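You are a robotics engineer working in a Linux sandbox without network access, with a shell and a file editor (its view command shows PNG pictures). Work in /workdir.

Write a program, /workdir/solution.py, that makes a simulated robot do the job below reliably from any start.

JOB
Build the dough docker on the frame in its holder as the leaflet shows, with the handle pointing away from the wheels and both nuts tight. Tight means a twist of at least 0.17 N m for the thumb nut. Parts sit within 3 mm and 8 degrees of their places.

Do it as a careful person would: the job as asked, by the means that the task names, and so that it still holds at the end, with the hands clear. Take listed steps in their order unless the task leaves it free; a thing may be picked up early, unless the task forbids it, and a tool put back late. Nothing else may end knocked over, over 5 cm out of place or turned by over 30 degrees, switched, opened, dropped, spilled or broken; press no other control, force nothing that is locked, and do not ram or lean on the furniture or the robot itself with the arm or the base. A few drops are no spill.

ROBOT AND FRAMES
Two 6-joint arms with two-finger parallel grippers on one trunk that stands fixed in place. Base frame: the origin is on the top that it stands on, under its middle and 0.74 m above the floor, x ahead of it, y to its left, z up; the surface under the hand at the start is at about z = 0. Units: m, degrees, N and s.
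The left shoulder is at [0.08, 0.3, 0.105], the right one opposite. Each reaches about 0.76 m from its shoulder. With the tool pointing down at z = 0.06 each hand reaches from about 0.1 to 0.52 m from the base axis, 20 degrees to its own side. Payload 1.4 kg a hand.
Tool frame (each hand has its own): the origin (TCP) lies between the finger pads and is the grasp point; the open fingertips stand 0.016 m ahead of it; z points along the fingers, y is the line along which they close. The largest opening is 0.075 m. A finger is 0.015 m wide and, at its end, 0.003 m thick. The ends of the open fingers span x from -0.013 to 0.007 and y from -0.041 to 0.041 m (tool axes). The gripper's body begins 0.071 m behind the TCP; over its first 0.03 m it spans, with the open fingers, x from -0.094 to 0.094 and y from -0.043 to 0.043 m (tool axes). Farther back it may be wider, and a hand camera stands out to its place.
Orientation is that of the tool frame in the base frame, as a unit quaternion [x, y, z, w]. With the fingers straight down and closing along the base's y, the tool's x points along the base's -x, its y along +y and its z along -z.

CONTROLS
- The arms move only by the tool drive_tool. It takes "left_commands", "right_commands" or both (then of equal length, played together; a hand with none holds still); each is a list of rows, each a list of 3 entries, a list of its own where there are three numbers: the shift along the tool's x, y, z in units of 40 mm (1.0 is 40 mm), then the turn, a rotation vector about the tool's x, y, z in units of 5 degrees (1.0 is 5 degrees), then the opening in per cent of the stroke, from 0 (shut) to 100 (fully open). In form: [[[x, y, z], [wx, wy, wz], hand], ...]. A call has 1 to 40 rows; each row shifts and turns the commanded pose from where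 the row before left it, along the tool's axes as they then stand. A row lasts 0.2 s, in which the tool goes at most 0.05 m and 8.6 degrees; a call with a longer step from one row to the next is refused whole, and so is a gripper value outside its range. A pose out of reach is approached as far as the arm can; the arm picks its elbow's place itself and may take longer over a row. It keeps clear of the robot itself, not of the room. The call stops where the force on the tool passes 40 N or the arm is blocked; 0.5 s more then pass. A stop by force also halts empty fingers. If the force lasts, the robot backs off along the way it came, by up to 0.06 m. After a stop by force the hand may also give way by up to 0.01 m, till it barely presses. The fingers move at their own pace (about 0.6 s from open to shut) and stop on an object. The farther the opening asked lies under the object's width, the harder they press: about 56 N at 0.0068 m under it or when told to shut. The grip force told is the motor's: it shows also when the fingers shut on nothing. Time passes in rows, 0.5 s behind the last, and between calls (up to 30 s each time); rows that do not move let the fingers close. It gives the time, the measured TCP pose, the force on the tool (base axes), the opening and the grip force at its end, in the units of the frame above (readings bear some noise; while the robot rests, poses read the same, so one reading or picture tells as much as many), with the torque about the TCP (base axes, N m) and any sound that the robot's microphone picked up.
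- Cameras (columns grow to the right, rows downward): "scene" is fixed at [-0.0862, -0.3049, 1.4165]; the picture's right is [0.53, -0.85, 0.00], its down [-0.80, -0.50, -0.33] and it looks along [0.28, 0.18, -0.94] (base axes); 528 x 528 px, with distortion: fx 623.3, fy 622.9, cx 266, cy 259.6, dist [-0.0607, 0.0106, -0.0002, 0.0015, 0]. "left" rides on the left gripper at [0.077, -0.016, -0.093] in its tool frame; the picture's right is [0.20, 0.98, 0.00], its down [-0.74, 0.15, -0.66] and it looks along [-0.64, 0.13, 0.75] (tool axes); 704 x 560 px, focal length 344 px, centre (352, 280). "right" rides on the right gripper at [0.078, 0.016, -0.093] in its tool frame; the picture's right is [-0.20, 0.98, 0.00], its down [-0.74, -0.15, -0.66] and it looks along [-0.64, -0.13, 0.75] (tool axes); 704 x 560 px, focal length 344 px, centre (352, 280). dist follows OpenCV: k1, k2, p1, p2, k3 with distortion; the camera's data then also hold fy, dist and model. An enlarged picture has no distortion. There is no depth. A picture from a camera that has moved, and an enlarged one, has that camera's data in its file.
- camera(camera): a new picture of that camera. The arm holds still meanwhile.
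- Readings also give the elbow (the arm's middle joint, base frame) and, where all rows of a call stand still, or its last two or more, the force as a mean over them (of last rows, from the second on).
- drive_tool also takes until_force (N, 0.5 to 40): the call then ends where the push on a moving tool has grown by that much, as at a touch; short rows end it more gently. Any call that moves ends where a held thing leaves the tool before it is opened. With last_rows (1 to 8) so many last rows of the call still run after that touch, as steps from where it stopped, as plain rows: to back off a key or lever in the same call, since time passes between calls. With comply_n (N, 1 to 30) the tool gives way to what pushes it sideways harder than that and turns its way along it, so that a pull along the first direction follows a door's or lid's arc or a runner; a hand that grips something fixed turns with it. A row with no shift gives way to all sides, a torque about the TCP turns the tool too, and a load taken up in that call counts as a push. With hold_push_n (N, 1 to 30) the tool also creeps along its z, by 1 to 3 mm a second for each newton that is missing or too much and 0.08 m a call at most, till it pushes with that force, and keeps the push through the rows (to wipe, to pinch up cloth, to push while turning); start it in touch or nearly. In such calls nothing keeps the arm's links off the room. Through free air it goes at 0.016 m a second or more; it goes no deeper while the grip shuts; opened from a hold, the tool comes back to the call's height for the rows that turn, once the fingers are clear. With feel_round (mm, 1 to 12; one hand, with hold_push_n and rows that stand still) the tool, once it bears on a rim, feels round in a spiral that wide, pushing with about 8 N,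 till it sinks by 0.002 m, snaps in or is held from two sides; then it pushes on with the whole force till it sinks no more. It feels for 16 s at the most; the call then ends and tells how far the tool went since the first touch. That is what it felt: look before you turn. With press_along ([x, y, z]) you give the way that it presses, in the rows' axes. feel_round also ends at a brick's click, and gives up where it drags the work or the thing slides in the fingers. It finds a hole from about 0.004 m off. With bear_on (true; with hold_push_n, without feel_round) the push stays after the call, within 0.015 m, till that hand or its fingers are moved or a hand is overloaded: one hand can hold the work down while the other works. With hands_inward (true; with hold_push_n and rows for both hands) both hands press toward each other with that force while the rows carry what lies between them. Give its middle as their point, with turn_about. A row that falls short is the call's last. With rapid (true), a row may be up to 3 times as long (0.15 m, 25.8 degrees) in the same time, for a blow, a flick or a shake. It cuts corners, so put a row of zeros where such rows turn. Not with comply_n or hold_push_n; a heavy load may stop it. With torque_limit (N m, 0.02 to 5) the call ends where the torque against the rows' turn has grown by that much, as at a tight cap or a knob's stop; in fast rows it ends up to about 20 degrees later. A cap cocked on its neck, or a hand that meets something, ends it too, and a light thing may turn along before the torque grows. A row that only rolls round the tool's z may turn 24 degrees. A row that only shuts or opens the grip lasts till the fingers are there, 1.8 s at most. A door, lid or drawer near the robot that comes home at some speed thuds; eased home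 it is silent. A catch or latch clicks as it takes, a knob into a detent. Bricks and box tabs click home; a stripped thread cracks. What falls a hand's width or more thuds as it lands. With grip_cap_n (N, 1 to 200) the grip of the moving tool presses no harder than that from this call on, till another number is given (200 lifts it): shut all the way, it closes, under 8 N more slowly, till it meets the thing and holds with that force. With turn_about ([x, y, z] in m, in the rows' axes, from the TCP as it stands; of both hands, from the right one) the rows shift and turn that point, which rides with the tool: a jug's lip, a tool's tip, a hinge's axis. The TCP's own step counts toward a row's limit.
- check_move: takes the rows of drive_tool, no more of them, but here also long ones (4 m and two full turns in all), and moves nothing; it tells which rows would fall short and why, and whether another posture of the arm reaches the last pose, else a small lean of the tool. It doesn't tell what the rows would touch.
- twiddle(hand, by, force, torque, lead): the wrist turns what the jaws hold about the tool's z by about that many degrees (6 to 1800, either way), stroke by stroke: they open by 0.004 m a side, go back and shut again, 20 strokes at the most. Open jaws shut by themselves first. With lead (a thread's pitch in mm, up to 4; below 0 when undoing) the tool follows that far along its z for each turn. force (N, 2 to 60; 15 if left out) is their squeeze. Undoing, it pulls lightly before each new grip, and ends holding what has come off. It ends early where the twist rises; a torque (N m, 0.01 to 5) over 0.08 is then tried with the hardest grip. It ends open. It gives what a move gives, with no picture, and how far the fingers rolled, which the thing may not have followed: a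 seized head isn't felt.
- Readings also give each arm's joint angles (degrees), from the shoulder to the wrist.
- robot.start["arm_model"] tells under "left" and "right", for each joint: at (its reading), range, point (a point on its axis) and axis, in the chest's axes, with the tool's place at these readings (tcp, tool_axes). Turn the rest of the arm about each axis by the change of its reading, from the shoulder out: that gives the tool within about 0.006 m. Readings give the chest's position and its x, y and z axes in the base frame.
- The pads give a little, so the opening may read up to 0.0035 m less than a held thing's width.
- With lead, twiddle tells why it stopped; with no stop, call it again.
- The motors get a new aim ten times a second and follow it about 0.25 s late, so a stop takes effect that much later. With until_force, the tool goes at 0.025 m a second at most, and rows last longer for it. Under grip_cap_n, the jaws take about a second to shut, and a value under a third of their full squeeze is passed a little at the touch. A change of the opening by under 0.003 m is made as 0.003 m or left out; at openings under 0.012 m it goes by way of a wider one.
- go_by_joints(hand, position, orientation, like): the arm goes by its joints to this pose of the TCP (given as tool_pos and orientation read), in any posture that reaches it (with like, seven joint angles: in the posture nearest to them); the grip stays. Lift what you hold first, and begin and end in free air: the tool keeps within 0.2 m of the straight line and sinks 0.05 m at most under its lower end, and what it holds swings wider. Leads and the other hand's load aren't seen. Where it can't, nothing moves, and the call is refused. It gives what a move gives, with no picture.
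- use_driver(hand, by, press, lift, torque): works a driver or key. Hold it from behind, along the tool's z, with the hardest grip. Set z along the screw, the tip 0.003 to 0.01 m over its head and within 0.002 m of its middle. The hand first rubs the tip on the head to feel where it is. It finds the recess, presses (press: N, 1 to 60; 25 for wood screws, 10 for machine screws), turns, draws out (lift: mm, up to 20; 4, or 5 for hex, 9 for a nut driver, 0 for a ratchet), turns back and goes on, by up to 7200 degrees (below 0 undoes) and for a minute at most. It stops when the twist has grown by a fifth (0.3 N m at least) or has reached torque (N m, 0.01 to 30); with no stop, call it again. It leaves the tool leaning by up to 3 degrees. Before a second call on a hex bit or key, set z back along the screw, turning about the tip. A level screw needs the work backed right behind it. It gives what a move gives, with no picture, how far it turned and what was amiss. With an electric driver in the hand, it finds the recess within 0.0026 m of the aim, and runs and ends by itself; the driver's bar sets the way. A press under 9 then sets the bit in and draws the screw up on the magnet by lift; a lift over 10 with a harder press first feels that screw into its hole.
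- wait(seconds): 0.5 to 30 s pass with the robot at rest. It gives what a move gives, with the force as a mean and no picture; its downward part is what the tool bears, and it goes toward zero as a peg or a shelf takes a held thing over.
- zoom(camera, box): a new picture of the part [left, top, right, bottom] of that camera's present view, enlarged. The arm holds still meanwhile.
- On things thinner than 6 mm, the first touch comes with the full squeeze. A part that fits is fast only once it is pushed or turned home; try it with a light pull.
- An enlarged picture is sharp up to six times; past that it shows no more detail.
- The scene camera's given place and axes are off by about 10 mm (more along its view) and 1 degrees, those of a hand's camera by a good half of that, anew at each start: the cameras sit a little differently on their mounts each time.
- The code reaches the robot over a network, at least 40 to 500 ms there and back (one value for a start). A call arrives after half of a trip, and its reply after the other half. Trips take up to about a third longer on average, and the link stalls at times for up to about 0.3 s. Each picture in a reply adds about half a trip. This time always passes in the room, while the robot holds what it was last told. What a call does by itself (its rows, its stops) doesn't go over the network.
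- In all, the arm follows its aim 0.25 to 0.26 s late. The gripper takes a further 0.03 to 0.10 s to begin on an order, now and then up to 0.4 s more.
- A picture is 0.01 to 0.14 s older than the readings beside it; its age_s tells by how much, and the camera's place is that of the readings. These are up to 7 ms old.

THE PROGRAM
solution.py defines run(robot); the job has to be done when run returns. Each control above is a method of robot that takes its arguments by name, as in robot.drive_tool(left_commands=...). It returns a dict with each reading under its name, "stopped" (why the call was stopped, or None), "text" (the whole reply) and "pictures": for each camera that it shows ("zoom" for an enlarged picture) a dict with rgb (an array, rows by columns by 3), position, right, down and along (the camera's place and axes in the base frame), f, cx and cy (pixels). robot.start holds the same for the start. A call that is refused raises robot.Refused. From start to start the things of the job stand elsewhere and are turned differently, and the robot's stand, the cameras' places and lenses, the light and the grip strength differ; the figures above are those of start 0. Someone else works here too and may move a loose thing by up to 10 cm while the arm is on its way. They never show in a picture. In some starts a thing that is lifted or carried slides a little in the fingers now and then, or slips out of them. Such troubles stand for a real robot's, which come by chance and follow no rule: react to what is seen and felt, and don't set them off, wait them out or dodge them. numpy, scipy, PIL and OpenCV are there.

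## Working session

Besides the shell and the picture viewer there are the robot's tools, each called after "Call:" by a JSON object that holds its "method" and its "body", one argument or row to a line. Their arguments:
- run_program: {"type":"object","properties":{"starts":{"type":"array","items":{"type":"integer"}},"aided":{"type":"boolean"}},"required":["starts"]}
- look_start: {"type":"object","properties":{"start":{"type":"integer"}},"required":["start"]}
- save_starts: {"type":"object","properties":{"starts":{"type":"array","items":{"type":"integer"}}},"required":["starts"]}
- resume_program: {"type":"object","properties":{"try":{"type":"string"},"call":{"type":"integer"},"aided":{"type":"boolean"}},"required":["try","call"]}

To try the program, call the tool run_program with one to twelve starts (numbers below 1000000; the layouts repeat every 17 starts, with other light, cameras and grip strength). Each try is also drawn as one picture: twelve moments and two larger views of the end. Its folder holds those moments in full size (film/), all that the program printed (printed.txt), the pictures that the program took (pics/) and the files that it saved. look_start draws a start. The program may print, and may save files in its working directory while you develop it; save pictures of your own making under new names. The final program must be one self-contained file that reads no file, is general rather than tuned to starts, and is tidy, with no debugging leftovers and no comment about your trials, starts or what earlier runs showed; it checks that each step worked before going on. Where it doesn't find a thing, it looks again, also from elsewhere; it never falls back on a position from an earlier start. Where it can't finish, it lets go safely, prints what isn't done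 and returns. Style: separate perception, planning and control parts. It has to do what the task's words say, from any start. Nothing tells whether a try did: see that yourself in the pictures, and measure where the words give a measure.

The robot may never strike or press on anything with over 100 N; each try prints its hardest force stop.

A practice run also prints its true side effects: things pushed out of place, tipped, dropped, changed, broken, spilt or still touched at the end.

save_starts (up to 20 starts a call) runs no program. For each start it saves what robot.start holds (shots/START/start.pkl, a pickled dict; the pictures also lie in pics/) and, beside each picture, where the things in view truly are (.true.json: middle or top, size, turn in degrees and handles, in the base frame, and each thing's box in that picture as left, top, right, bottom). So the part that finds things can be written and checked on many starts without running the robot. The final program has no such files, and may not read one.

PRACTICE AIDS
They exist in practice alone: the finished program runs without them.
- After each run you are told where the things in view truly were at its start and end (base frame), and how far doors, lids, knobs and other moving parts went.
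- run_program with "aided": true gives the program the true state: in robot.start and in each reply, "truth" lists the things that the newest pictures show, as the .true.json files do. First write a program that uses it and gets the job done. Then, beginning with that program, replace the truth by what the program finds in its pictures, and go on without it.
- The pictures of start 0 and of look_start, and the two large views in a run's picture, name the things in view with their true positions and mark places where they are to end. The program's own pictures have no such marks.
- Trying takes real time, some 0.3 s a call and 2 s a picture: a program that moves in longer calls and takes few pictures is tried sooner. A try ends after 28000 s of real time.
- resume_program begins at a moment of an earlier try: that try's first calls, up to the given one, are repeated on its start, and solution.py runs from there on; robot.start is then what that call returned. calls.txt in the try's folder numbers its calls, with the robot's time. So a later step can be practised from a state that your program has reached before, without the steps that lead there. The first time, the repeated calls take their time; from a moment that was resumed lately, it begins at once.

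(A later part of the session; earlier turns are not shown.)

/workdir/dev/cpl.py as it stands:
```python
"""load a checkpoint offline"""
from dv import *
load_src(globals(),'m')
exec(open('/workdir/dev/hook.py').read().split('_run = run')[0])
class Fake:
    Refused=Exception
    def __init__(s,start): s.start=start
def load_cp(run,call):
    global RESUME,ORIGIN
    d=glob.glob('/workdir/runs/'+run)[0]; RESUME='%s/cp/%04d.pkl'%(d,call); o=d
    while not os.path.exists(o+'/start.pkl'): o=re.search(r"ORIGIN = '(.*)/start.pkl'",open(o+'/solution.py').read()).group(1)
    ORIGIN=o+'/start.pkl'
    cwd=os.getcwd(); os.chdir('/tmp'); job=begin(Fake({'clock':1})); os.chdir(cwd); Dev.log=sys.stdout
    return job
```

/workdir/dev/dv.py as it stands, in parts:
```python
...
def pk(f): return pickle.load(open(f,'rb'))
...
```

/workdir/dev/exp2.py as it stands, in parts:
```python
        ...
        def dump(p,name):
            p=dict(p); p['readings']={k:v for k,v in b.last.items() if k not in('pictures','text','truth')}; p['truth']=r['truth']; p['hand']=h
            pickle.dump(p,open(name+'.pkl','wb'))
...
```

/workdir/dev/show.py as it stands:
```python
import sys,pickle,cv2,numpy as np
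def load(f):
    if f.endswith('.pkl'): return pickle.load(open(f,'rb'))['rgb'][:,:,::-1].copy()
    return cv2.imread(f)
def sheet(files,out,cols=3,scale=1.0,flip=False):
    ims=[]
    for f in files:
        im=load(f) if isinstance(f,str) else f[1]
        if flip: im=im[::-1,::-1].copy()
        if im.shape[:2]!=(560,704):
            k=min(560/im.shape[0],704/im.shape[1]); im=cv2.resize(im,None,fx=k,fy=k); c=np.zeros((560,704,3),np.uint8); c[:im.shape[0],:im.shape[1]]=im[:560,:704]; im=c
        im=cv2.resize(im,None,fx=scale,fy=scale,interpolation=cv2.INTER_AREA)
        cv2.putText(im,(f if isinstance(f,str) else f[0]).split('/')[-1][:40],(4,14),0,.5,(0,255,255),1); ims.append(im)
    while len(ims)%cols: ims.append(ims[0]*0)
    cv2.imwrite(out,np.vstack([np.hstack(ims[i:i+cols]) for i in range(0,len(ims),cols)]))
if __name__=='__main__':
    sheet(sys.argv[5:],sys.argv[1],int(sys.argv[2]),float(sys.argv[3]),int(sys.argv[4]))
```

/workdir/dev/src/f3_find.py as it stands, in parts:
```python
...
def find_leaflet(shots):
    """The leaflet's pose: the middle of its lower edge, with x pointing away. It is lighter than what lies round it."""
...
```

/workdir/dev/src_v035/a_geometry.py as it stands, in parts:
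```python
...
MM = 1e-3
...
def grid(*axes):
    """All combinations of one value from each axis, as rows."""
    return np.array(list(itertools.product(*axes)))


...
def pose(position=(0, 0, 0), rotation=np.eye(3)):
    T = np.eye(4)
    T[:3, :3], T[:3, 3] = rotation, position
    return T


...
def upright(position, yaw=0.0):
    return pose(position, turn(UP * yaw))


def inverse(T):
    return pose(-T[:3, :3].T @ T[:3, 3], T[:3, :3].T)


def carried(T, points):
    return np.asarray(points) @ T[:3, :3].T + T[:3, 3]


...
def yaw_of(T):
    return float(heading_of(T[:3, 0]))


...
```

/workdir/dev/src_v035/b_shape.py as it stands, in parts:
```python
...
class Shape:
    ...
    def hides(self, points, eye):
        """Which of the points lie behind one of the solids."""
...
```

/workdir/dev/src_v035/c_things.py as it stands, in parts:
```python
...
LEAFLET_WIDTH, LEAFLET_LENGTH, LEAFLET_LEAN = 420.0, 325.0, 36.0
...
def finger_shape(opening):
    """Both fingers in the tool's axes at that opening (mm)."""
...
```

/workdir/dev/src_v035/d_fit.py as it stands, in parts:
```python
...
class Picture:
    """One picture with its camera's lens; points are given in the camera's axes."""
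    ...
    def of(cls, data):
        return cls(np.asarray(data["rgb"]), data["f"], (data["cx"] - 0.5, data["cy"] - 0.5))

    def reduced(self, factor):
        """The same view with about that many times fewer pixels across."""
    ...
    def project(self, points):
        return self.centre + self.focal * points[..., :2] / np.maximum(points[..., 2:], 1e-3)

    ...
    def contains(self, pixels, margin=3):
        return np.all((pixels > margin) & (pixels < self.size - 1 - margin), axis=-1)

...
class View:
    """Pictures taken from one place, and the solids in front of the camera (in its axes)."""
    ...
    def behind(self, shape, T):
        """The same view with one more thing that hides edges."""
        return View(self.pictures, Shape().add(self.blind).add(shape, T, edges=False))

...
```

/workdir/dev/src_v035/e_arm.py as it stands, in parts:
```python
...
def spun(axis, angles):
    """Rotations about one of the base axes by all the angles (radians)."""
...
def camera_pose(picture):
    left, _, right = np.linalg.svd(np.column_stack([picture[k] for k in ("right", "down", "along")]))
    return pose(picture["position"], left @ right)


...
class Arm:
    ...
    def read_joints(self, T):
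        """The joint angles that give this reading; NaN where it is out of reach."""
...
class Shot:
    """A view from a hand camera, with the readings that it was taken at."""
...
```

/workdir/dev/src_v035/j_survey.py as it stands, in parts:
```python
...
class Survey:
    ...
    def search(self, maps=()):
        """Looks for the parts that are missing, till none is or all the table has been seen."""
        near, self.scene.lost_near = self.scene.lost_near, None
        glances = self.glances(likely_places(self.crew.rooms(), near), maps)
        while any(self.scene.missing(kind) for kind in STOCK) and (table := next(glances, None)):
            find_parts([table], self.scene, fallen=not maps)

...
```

```bash
cd /workdir/dev; export OMP_NUM_THREADS=1; cat dv.py | head -60; grep -l "find_leaflet" t*.py; sed -n 1,60p src/d_fit.py; cat /workdir/runs/037_start207/pics/018_left.json
```

```text
"""dev helpers: load the sources, pictures, overlays"""
import glob,pickle,json,sys,os
import numpy as np, cv2
from show import sheet
np.set_printoptions(precision=2,suppress=True,linewidth=170)
def load_src(g,upto='z'):
    for f in sorted(glob.glob('/workdir/dev/src/*.py')):
        if os.path.basename(f)[0]<=upto: exec(compile(open(f).read(),f,'exec'),g)
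def pk(f): return pickle.load(open(f,'rb'))
def campose(d):
    R=np.column_stack([d['right'],d['down'],d['along']]); u,_,v=np.linalg.svd(R); T=np.eye(4); T[:3,:3]=u@v; T[:3,3]=d['position']; return T
def overlay(g,pic,items,scale=1,crop=None):
    im=cv2.resize(pic.rgb[:,:,::-1].copy(),None,fx=scale,fy=scale,interpolation=cv2.INTER_CUBIC)
    allp=[]
    for k,(shape,T) in enumerate(items):
        for _,P,n in g['visible_edges'](shape,[pic],T):
            U=(pic.project(P)+.5)*scale-.5; allp.append(U)
            for u in U: cv2.circle(im,(int(round(u[0]*16)),int(round(u[1]*16))),12,[(255,0,255),(0,255,255),(255,255,0)][k%3],-1,cv2.LINE_AA,4)
    if crop and allp:
        U=np.vstack(allp); a=np.maximum(U.min(0)-crop,0).astype(int); b=(U.max(0)+crop).astype(int); im=im[a[1]:b[1],a[0]:b[0]]
    return im
def dbgview(g,f):
    d=pk(f); sh=g['Shape'](); sh.solids=d['blind']
    return d,g['View']([g['Picture'](*p) for p in d['pics']],sh)
def overlay(g,view,items,scale=1,crop=None,gamma=1):
    pic=view.pictures[0]; im=(255*(pic.rgb[:,:,::-1]/255.)**gamma).astype(np.uint8)
    im=cv2.resize(im,None,fx=scale,fy=scale,interpolation=cv2.INTER_CUBIC); allp=[]
    for k,(shape,T) in enumerate(items):
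        for _,P,n in g['View']([pic],view.blind).edges(shape,T):
            U=(pic.project(P)+.5)*scale-.5; allp.append(U)
            for u in U: cv2.circle(im,(int(round(u[0]*16)),int(round(u[1]*16))),14,[(255,0,255),(0,255,255),(255,255,0)][k%3],-1,cv2.LINE_AA,4)
    if crop and allp:
        U=np.vstack(allp); a=np.maximum(U.min(0)-crop,0).astype(int); b=(U.max(0)+crop).astype(int); im=im[a[1]:b[1],a[0]:b[0]]
    return im
t28.py
t29.py
t31.py
t52.py
t54.py
# =============================================================================
# Perception: fitting edge models to pictures
# =============================================================================
class Picture:
    """One picture with its camera's lens; points are given in the camera's axes."""

    def __init__(self, rgb, focal, centre):
        self.rgb, self.focal, self.centre = rgb, focal, np.array(centre, float)
        self.size = np.array(rgb.shape[1::-1])
        self._reduced = {}

    @classmethod
    def of(cls, data):
        return cls(np.asarray(data["rgb"]), data["f"], (data["cx"] - 0.5, data["cy"] - 0.5))

    def reduced(self, factor):
        """The same view with about that many times fewer pixels across."""
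        factor = 2 ** (round(2 * np.log2(factor)) / 2)
        if factor <= 1:
            return self
        if factor not in self._reduced:
            rgb = cv2.resize(self.rgb, None, fx=1 / factor, fy=1 / factor, interpolation=cv2.INTER_AREA)
            self._reduced[factor] = Picture(rgb, self.focal / factor, (self.centre + 0.5) / factor - 0.5)
        return self._reduced[factor]

    def project(self, points):
        return self.centre + self.focal * points[..., :2] / np.maximum(points[..., 2:], 1e-3)

    def rays(self, pixels):
        flat = (np.asarray(pixels, float) - self.centre) / self.focal
        return np.concatenate([flat, np.ones_like(flat[..., :1])], axis=-1)

    def contains(self, pixels, margin=3):
        return np.all((pixels > margin) & (pixels < self.size - 1 - margin), axis=-1)

    @lru_cache(maxsize=8)
    def slopes(self):
        """Structure tensor of the log colours, in units of the picture's own grain."""
        image = cv2.GaussianBlur(np.log(self.rgb.astype(np.float32) + 40), (0, 0), 0.9)
        gx = cv2.Scharr(image, cv2.CV_32F, 1, 0, scale=1 / 32)
        gy = cv2.Scharr(image, cv2.CV_32F, 0, 1, scale=1 / 32)
        tensor = np.dstack([cv2.transform(product, np.ones((1, 3))) for product in (gx * gx, gx * gy, gy * gy)])
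        grain = np.percentile(tensor[::4, ::4, 0] + tensor[::4, ::4, 2], 35)
        return tensor / np.float32(8 * grain + 0.012 ** 2)

    def contrast(self, pixels, normals):
        """How strong an edge with each row's normal is at that row's pixels."""
        tensor = cv2.remap(self.slopes(), pixels.astype(np.float32), None, cv2.INTER_LINEAR)
        nx, ny = normals[:, :1].astype(np.float32), normals[:, 1:].astype(np.float32)
        across = nx * nx * tensor[..., 0] + 2 * nx * ny * tensor[..., 1] + ny * ny * tensor[..., 2]
        along = tensor[..., 0] + tensor[..., 2] - across
        return np.sqrt(np.maximum(across - 4 * along, 0))

    def crossings(self, pixels, normals, reach):
        """Edges met along each normal: their distances in pixels and how sure each is."""
        steps = np.arange(-reach - 1, reach + 2)
        profile = self.contrast(pixels[:, None] + steps[None, :, None] * normals[:, None], normals)
        before, here, after = profile[:, :-2], profile[:, 1:-1], profile[:, 2:]
        peak = (here > before) & (here >= after)
        offsets = steps[1:-1] + 0.5 * (after - before) / np.maximum(2 * here - before - after, 1e-6) * peak
{"position": [0.299, 0.3091, 0.2297], "right": [-0.2429, 0.9675, -0.0706], "down": [0.4584, 0.1786, 0.8706], "along": [0.855, 0.1791, -0.4869], "f": 344.4, "cx": 352.0, "cy": 280.0, "age_s": 0.019}
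```

```bash
cd /workdir/dev; export OMP_NUM_THREADS=1; cat > lf.py <<'EOF'
from cpl import *
np.set_printoptions(precision=1, suppress=True)
TRUE={}
for f in glob.glob('/workdir/runs/*_start*/start.pkl')+glob.glob('/workdir/shots/*/start.pkl'):
    k=int(re.search(r'(\d+)/start.pkl',f).group(1))
    tr=[]
    if 'shots' in f:
        for j in glob.glob(os.path.dirname(f)+'/**/*.true.json',recursive=True):
            x=json.load(open(j)); tr+= x if isinstance(x,list) else x.get('things',[])
    else: tr=pk(f).get('truth') or []
    for t in tr:
        if 'leaflet' in t['name']: TRUE[k%17]=upright(np.array(t['centre'])*(1,1,0), t['yaw']+90)@pose((-0.0965,0,0))
def survey_shots(d):
    cp=sorted(glob.glob(d+'/cp/*.pkl'))[0]
    job=load_cp(os.path.basename(d),int(cp[-8:-4]))
    files=sorted(glob.glob(d+'/pics/*.json')); names=[os.path.basename(f)[:-5].split('_') for f in files]
    ncal=sum(' calib ' in l for l in open(d+'/log.txt')); nm=sum(' mount ' in l for l in open(d+'/log.txt'))
    shots=[]; pairs=0
    for k,(f,(n,cam)) in enumerate(zip(files,names)):
        if int(n)==0 or cam=='zoom': continue
        paired=names[k-1][1]=='zoom' and int(names[k-1][0])==int(n)-1
        pairs+=paired
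        if paired and pairs<=2*nm: continue
        data=json.load(open(f)); data['rgb']=cv2.imread(f[:-5]+'.png')[:,:,::-1].copy()
        arm=job.crew.hands[cam=='right'].arm
        shots.append(Shot(arm,arm.read_joints(camera_pose(data)@inverse(arm.read_mount)),View([Picture.of(data)]).behind(finger_shape(0),inverse(arm.camera_in_tool))))
        if pairs>=2*nm+ncal: break
    return job,shots
def outline(L):
    lean=np.radians(LEAFLET_LEAN); slope=np.array([np.sin(lean),0,np.cos(lean)])*LEAFLET_LENGTH; s=np.array([0,LEAFLET_WIDTH/2,0])
    c=[s+slope,s,-s,-s+slope]
    return carried(L,np.vstack([np.linspace(a,b,30) for a,b in zip(c,c[1:])])*MM)
def paint(shots,Ls,out):
    ims=[]
    for s in shots:
        p=s.view.pictures[-1]; im=p.rgb[:,:,::-1].copy(); n=0
        for L,col in zip(Ls,[(0,255,0),(255,0,255),(0,255,255)]):
            P=carried(inverse(s.camera),outline(L))
            for u in p.project(P[P[:,2]>0.02]):
                if p.contains(u): cv2.circle(im,tuple(u.astype(int)),3,col,-1); n+=1
        if n>10: ims.append(cv2.resize(im,None,fx=.55,fy=.55,interpolation=cv2.INTER_AREA))
    while len(ims)%4: ims.append(ims[0]*0)
    cv2.imwrite(out,np.vstack([np.hstack(ims[i:i+4]) for i in range(0,len(ims),4)]))
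def err(L,T):
    if L is None: return 'None'
    D=inverse(T)@L
    return 'off %s yaw %.1f ends %s'%(D[:2,3]/MM,yaw_of(D),np.array([carried(D,(0,y,0))[0]/MM for y in (.21,-.21)]))
if __name__=='__main__':
    print(sorted(TRUE))
    job,shots=survey_shots('/workdir/runs/037_start207'); print(len(shots))
    L=find_leaflet(shots); print(err(L,TRUE[207%17]))
    paint(shots,[TRUE[207%17],L],'/tmp/l.png')
EOF
python3 lf.py
```

```text
[0, 1, 2, 3, 4, 6, 8, 9, 10, 14, 15, 16]
24
off [30.7  1.6] yaw -9.0 ends [63.5 -2.2]
```

View /tmp/l.png

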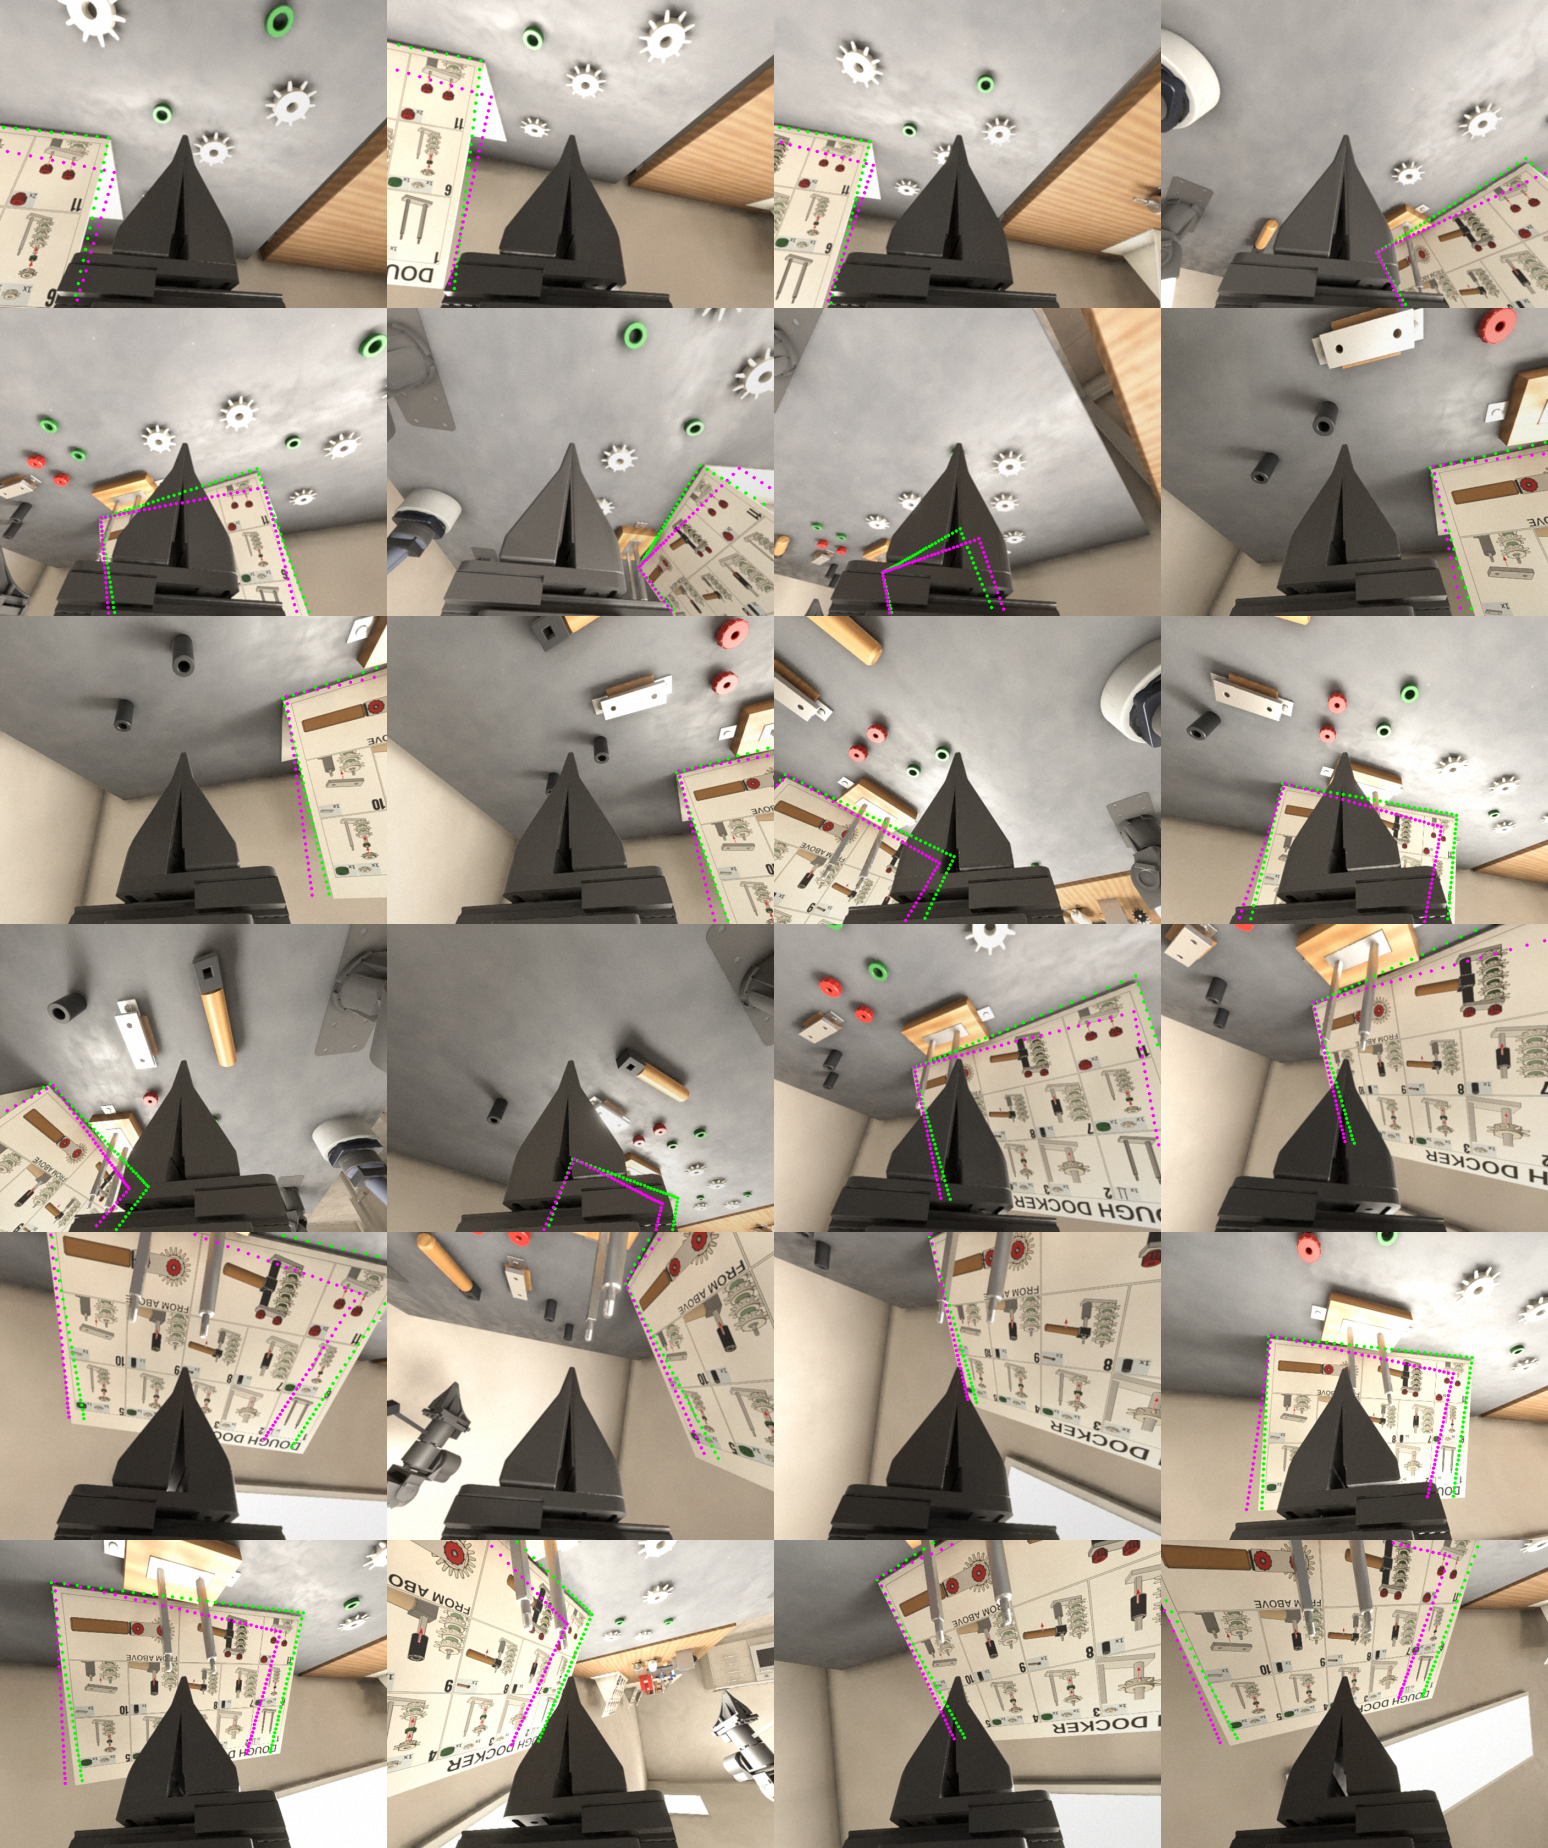

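```bash
cd /workdir/dev; export OMP_NUM_THREADS=1; nproc; cat > t63.py <<'EOF'
from lf import *
import time
from multiprocessing import Pool
dirs=[d for d in sorted(glob.glob('/workdir/runs/0*_start*')) if int(d.split('/')[-1][:3])>=22 and os.path.exists(d+'/start.pkl') and glob.glob(d+'/cp/*.pkl') and os.path.exists(d+'/log.txt')]
for d in dirs:
    k=int(d.split('start')[-1])%17
    if k not in TRUE:
        for f in sorted(glob.glob(d+'/dbg/*.pkl'))[:12]:
            for t in pk(f)['truth']:
                if 'leaflet' in t['name']: TRUE[k]=upright(np.array(t['centre'])*(1,1,0), t['yaw']+90)@pose((-0.0965,0,0))
print(sorted(TRUE),len(dirs))
pickle.dump(TRUE,open('cache/leaflets.pkl','wb'))
def one(d):
    try:
        job,shots=survey_shots(d)
    except Exception as e: return d[-12:]+' skip '+str(e)[:50]
    k=int(d.split('start')[-1])
    t=time.time(); L=find_leaflet(shots)
    return '%s %2d n%d %s  %.1fs'%(d[-12:],k%17,len(shots),err(L,TRUE[k%17]) if k%17 in TRUE else '?',time.time()-t)
with Pool(4) as p:
    for r in p.imap(one,dirs): print(r)
EOF
time python3 t63.py
```

```text
1
[0, 1, 2, 3, 4, 5, 6, 7, 8, 9, 10, 11, 12, 14, 15, 16] 53
/023_start11 11 n24 off [ 1.  -2.6] yaw 0.0 ends [1. 1.]  1.6s
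/023_start13 13 n24 ?  1.4s
/023_start15 15 n25 off [4.8 4.4] yaw 2.0 ends [-2.5 12.1]  1.7s
/023_start16 16 n24 off [6.9 4. ] yaw 1.0 ends [ 3.2 10.5]  1.6s
s/023_start2  2 n24 off [ 6.3 -6.2] yaw 0.0 ends [6.3 6.3]  1.3s
s/023_start5  5 n29 off [6.4 0.9] yaw 2.0 ends [-0.9 13.7]  1.5s
026_start120  1 n25 off [ 3.1 -1.4] yaw -0.0 ends [3.1 3.1]  1.5s
026_start122  3 n24 off [ 4.6 -6.9] yaw -0.0 ends [4.6 4.6]  1.5s
026_start124  5 n25 off [ 3.4 -3. ] yaw -1.0 ends [ 7.1 -0.2]  1.2s
026_start125  6 n24 off [ 3.4 -2.1] yaw -1.0 ends [ 7.1 -0.3]  1.3s
026_start128  9 n26 off [4.8 1.3] yaw 1.0 ends [1.2 8.5]  1.3s
026_start129 10 n25 off [ 6.3 -1.3] yaw -1.0 ends [9.9 2.6]  1.4s
026_start131 12 n26 off [ 9.2 10.7] yaw 1.0 ends [ 5.5 12.8]  1.4s
026_start132 13 n24 ?  1.6s
028_start136  0 n27 off [2.3 2.7] yaw -1.0 ends [ 5.9 -1.4]  1.7s
028_start138  2 n24 off [ 3.1 -6.1] yaw 0.0 ends [3.1 3.1]  1.4s
028_start140  4 n24 off [ 1.9 -1.1] yaw 0.0 ends [1.9 1.9]  1.2s
028_start141  5 n24 off [3.2 4.5] yaw 0.0 ends [3.2 3.2]  1.6s
028_start147 11 n23 off [ 1.  -2.6] yaw 0.0 ends [1. 1.]  1.4s
028_start149 13 n24 ?  1.5s
028_start150 14 n24 off [ 3.4 -4.9] yaw -1.0 ends [ 7.1 -0.2]  1.4s
028_start151 15 n22 off [1.7 4.3] yaw -0.0 ends [1.7 1.7]  1.3s
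028_start152 16 n24 off [10.  4.] yaw 1.0 ends [ 6.3 13.7]  1.4s
031_start153  0 n24 off [2.3 2.7] yaw -1.0 ends [ 5.9 -1.4]  1.5s
031_start154  1 n24 off [ 3.1 -1.4] yaw -1.0 ends [ 6.8 -0.5]  1.5s
031_start155  2 n24 off [ 3.2 -2.4] yaw 0.0 ends [3.2 3.2]  1.6s
031_start156  3 n26 off [36.5 -2.7] yaw -10.0 ends [73.  0.]  1.6s
031_start158  5 n24 off [6.4 0.9] yaw 2.0 ends [-0.9 13.7]  1.4s
031_start159  6 n24 off [ 6.7 -9.6] yaw -2.0 ends [14.  -0.7]  1.4s
031_start160  7 n24 off [ 5.8 -6.2] yaw -1.0 ends [9.4 2.1]  1.5s
031_start161  8 n26 off [4.7 2.6] yaw 1.0 ends [1.1 8.4]  1.8s
031_start162  9 n24 off [4.8 1.3] yaw 1.0 ends [1.2 8.5]  1.5s
031_start165 12 n24 off [6.6 3. ] yaw 1.0 ends [ 2.9 10.2]  1.4s
034_start157  4 n24 off [ 8.1 -0.5] yaw 2.0 ends [ 0.7 15.4]  0.9s
034_start163 10 n24 off [0.  2.5] yaw 0.0 ends [0. 0.]  1.6s
034_start164 11 n23 off [ 1.  -2.6] yaw 0.0 ends [1. 1.]  1.5s
034_start166 13 n24 ?  1.5s
034_start167 14 n24 off [ 3.4 -1.1] yaw -1.0 ends [ 7.  -0.3]  1.4s
034_start168 15 n22 off [1.7 4.3] yaw 1.0 ends [-2.   5.3]  1.3s
034_start169 16 n24 off [6.9 4. ] yaw 1.0 ends [ 3.2 10.5]  1.6s
034_start176  6 n24 off [ 6.5 -2.1] yaw -1.0 ends [10.2  2.9]  1.6s
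034_start177  7 n25 off [ 2.7 -2.4] yaw -1.0 ends [ 6.4 -1. ]  1.7s
034_start178  8 n24 off [4.7 2.6] yaw 1.0 ends [1.1 8.4]  1.5s
037_start200 13 n24 ?  1.5s
037_start201 14 n24 off [ 3.4 -4.9] yaw -1.0 ends [ 7.1 -0.2]  1.4s
037_start202 15 n22 off [1.7 4.3] yaw -0.0 ends [1.7 1.7]  1.3s
037_start203 16 n24 off [6.9 4. ] yaw 1.0 ends [ 3.2 10.5]  1.2s
037_start204  0 n39 off [8.5 6.5] yaw 2.0 ends [ 1.2 15.8]  2.2s
037_start205  1 n24 off [ 3.1 -1.4] yaw -0.0 ends [3.1 3.1]  1.4s
037_start206  2 n24 off [ 3.1 -6.1] yaw 0.0 ends [3.1 3.1]  1.4s
037_start207  3 n24 off [30.7  1.6] yaw -9.0 ends [63.5 -2.2]  1.3s
037_start208  4 n35 off [7.7 3.2] yaw 1.0 ends [ 4.  11.3]  1.0s
037_start209  5 n24 off [6.3 4.6] yaw 2.0 ends [-1.  13.6]  0.7s
real	0m29.752s
user	0m47.319s
sys	0m9.974s
```

```bash
cd /workdir/dev; export OMP_NUM_THREADS=1; cat > t64.py <<'EOF'
from lf import *
import time, lf, cpl
from multiprocessing import Pool
TRUE.update(pk('cache/leaflets.pkl'))
dirs=[d for d in sorted(glob.glob('/workdir/runs/0*_start*')) if int(d.split('/')[-1][:3])>=22 and os.path.exists(d+'/start.pkl') and glob.glob(d+'/cp/*.pkl') and os.path.exists(d+'/log.txt')]
def find2(shots, truth=None):
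    lean = np.radians(LEAFLET_LEAN)
    slope, side = np.array([np.sin(lean), 0, np.cos(lean)]), np.array([0.0, 1.0, 0.0])
    border = [(side * y, slope) for y in np.linspace(-0.47, 0.47, 14) * LEAFLET_WIDTH]
    border += [(side * end * LEAFLET_WIDTH / 2 + slope * up, -end * side)
               for end in (-1, 1) for up in np.linspace(0.05, 0.7, 8) * LEAFLET_LENGTH]
    border, inward = np.moveaxis(np.array(border), 1, 0)
    lights = []
    for shot in shots:
        picture = shot.view.pictures[-1].reduced(2)
        paper = cv2.morphologyEx(picture.rgb, cv2.MORPH_CLOSE, np.ones((5, 5), np.uint8))
        light = np.log(paper + np.float32(10))
        light = light @ np.float32([WY, 1, -WY])
        rays = picture.rays(np.moveaxis(np.indices(light.shape)[::-1, ::4, ::4], 0, -1))
        hidden = shot.view.blind.hides(rays.reshape(-1, 3), np.zeros(3)).reshape(rays.shape[:2]).astype(np.uint8)
        light[cv2.resize(cv2.dilate(hidden, np.ones((3, 3), np.uint8)), light.shape[::-1]) > 0] = np.nan
        lights.append((inverse(shot.camera), picture, light))
    def score(places, margin):
        local = np.vstack([border + margin * inward, border - margin * inward]) * MM
        points = local @ spun(2, -np.radians(places[:, 2])) + (places * (1, 1, 0))[:, None]
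        total = np.zeros(len(places))
        for camera, picture, light in lights:
            pixels = picture.project(carried(camera, points)).astype(np.float32)
            inside, outside = np.split(cv2.remap(light, pixels, None, cv2.INTER_NEAREST, borderValue=np.nan), 2, axis=1)
            total += np.nansum(np.clip(inside - outside, -0.3, 0.3), axis=1)
        return total
    places = grid(np.arange(0.3, 0.8, 0.025), np.arange(-0.45, 0.46, 0.03), range(-72, 73, 8))
    step = np.array([0.025, 0.03, 8]); around = grid(*[(-1, 0, 1)] * 3)
    for margin,keep in zip((22, 14, 9, 6),KEEP):
        scores = np.concatenate([score(batch, margin) for batch in np.array_split(places, 12)])
        best = places[np.argsort(-scores)[:keep]]
        step /= 2
        places = np.unique((best[:, None] + step * around).reshape(-1, 3).round(6), axis=0)
    tp=np.array([[*truth[:2,3],yaw_of(truth)]]) if truth is not None else best[:1]
    return upright(best[0] * (1, 1, 0), best[0, 2]), scores.max(), score(tp+(0.004,0,0),6)[0]
WY=float(sys.argv[1]); KEEP=eval(sys.argv[2])
def one(d):
    job,shots=survey_shots(d)
    k=int(d.split('start')[-1])%17
    t=time.time(); L,s,st=find2(shots,TRUE.get(k))
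    e=[carried(inverse(TRUE[k])@L,(0,y,0))[0]/MM for y in (.21,-.21)] if k in TRUE else [0,0]
    return d[-12:],k,np.abs(e).max(),s,st,time.time()-t
with Pool(3) as p: R=p.map(one,dirs)
print(sys.argv[1:], 'mean err %.1f'%np.mean([r[2] for r in R]),'time %.1f'%np.mean([r[5] for r in R]),'min score %.0f'%min(r[3] for r in R))
for r in sorted(R,key=lambda r:-r[2])[:4]+[r for r in R if r[1]==3]: print('  %s %d err %.0f score %.0f true %.0f'%r[:5])
EOF
python3 t64.py 0 "(12,12,12,1)"; python3 t64.py 0 "(150,80,40,1)"; python3 t64.py 1 "(150,80,40,1)"
```

```text
['0', '(12,12,12,1)'] mean err 7.0 time 0.9 min score 29
  037_start204 0 err 16 score 95 true 87
  034_start157 4 err 15 score 53 true 51
  031_start159 6 err 14 score 56 true 50
  s/023_start5 5 err 14 score 50 true 47
  026_start122 3 err 5 score 38 true 33
  031_start156 3 err 8 score 32 true 24
  037_start207 3 err 8 score 29 true 24
['0', '(150,80,40,1)'] mean err 7.0 time 1.1 min score 29
  037_start204 0 err 16 score 95 true 87
  034_start157 4 err 15 score 53 true 51
  031_start159 6 err 14 score 56 true 50
  s/023_start5 5 err 14 score 50 true 47
  026_start122 3 err 5 score 38 true 33
  031_start156 3 err 8 score 32 true 24
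  037_start207 3 err 8 score 29 true 24
['1', '(150,80,40,1)'] mean err 7.2 time 1.4 min score 34
  026_start120 1 err 17 score 67 true 64
  034_start157 4 err 15 score 54 true 52
  031_start159 6 err 14 score 56 true 53
  s/023_start5 5 err 14 score 51 true 47
  026_start122 3 err 5 score 37 true 32
  031_start156 3 err 9 score 34 true 27
  037_start207 3 err 9 score 37 true 33
```

```bash
cd /workdir/dev; cat x_clip.py; cat /workdir/runs/038*/log.txt | cut -c1-260 | head -60; grep -h "out of reach" /workdir/runs/03[1-7]*/log.txt | cut -c12-250 | sed 's/[0-9]\+/N/g' | sort | uniq -c | sort -rn | head -20; grep -c "out of reach" /workdir/runs/03[1-7]*/log.txt | grep -v ":0"
```

```text
def run(robot):
    crew = Crew(robot); hand = crew.hands[1]; arm = hand.arm
    def tell(tag):
        print(tag, 'aim-reading', ((hand.aim - hand.reading)[:3, 3] / MM).round(1), 'turn %.1f' % turn_between(hand.aim, hand.reading), [l[:230] for l in hand.reply['text'].splitlines() if 'reach' in l or 'stop' in l], 't', hand.reply['clock'])
    def there_and_back(tag, start, goal, pace=.4):
        hand.anchor() if 0 else None
        hand.follow([start]); tell(tag + ' at start')
        js = np.linspace(start, goal, 9)
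        hand.drive(list(arm.reading(js[1:]))); tell(tag + ' there')
        hand.drive(list(arm.reading(js[::-1][1:]))); tell(tag + ' back')
        hand.course = start
    a = arm.joints_for(tool_pose((.3, -.3, .2), 0, 10)); print(a)
    there_and_back('free', a, a + (0, 0, 0, -10, 0, 0))
    b = a.copy(); b[3] = 75; c = b.copy(); c[3] = 96
    there_and_back('joint4', b, c)
    b = a.copy(); b[5] = 105; c = b.copy(); c[5] = 128
    there_and_back('joint6', b, c)
    T = tool_pose((.111, -.187, .03), 140, 30); T2 = tool_pose((.06, -.22, .03), 140, 30)
    hand.follow([arm.joints_for(tool_pose((.2, -.15, .15), 70, 20)), arm.joints_for(raised(T, .07))]); tell('near')
    there_and_back('body', arm.joints_for(raised(T, .07)), arm.joints_for(raised(T2, .04)))
Dev.log = open('/dev/null', 'w')
      7   > right hand out of reach, approached as far as the arm can: row N (row N: the arm would meet the robot's body; short by N.N m and N.N degrees)
      1   > right hand out of reach, approached as far as the arm can: row N (row N: the arm can't take that pose from this posture; short by N.N m and N.N degrees)
      1   > right hand out of reach, approached as far as the arm can: row N (row N: joint N at its end (N is at the shoulder); short by N.N m and N.N degrees)
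/workdir/runs/031_start158/log.txt:1
/workdir/runs/034_start169/log.txt:1
/workdir/runs/037_start209/log.txt:7cat: '/workdir/runs/038*/log.txt': No such file or directory
```

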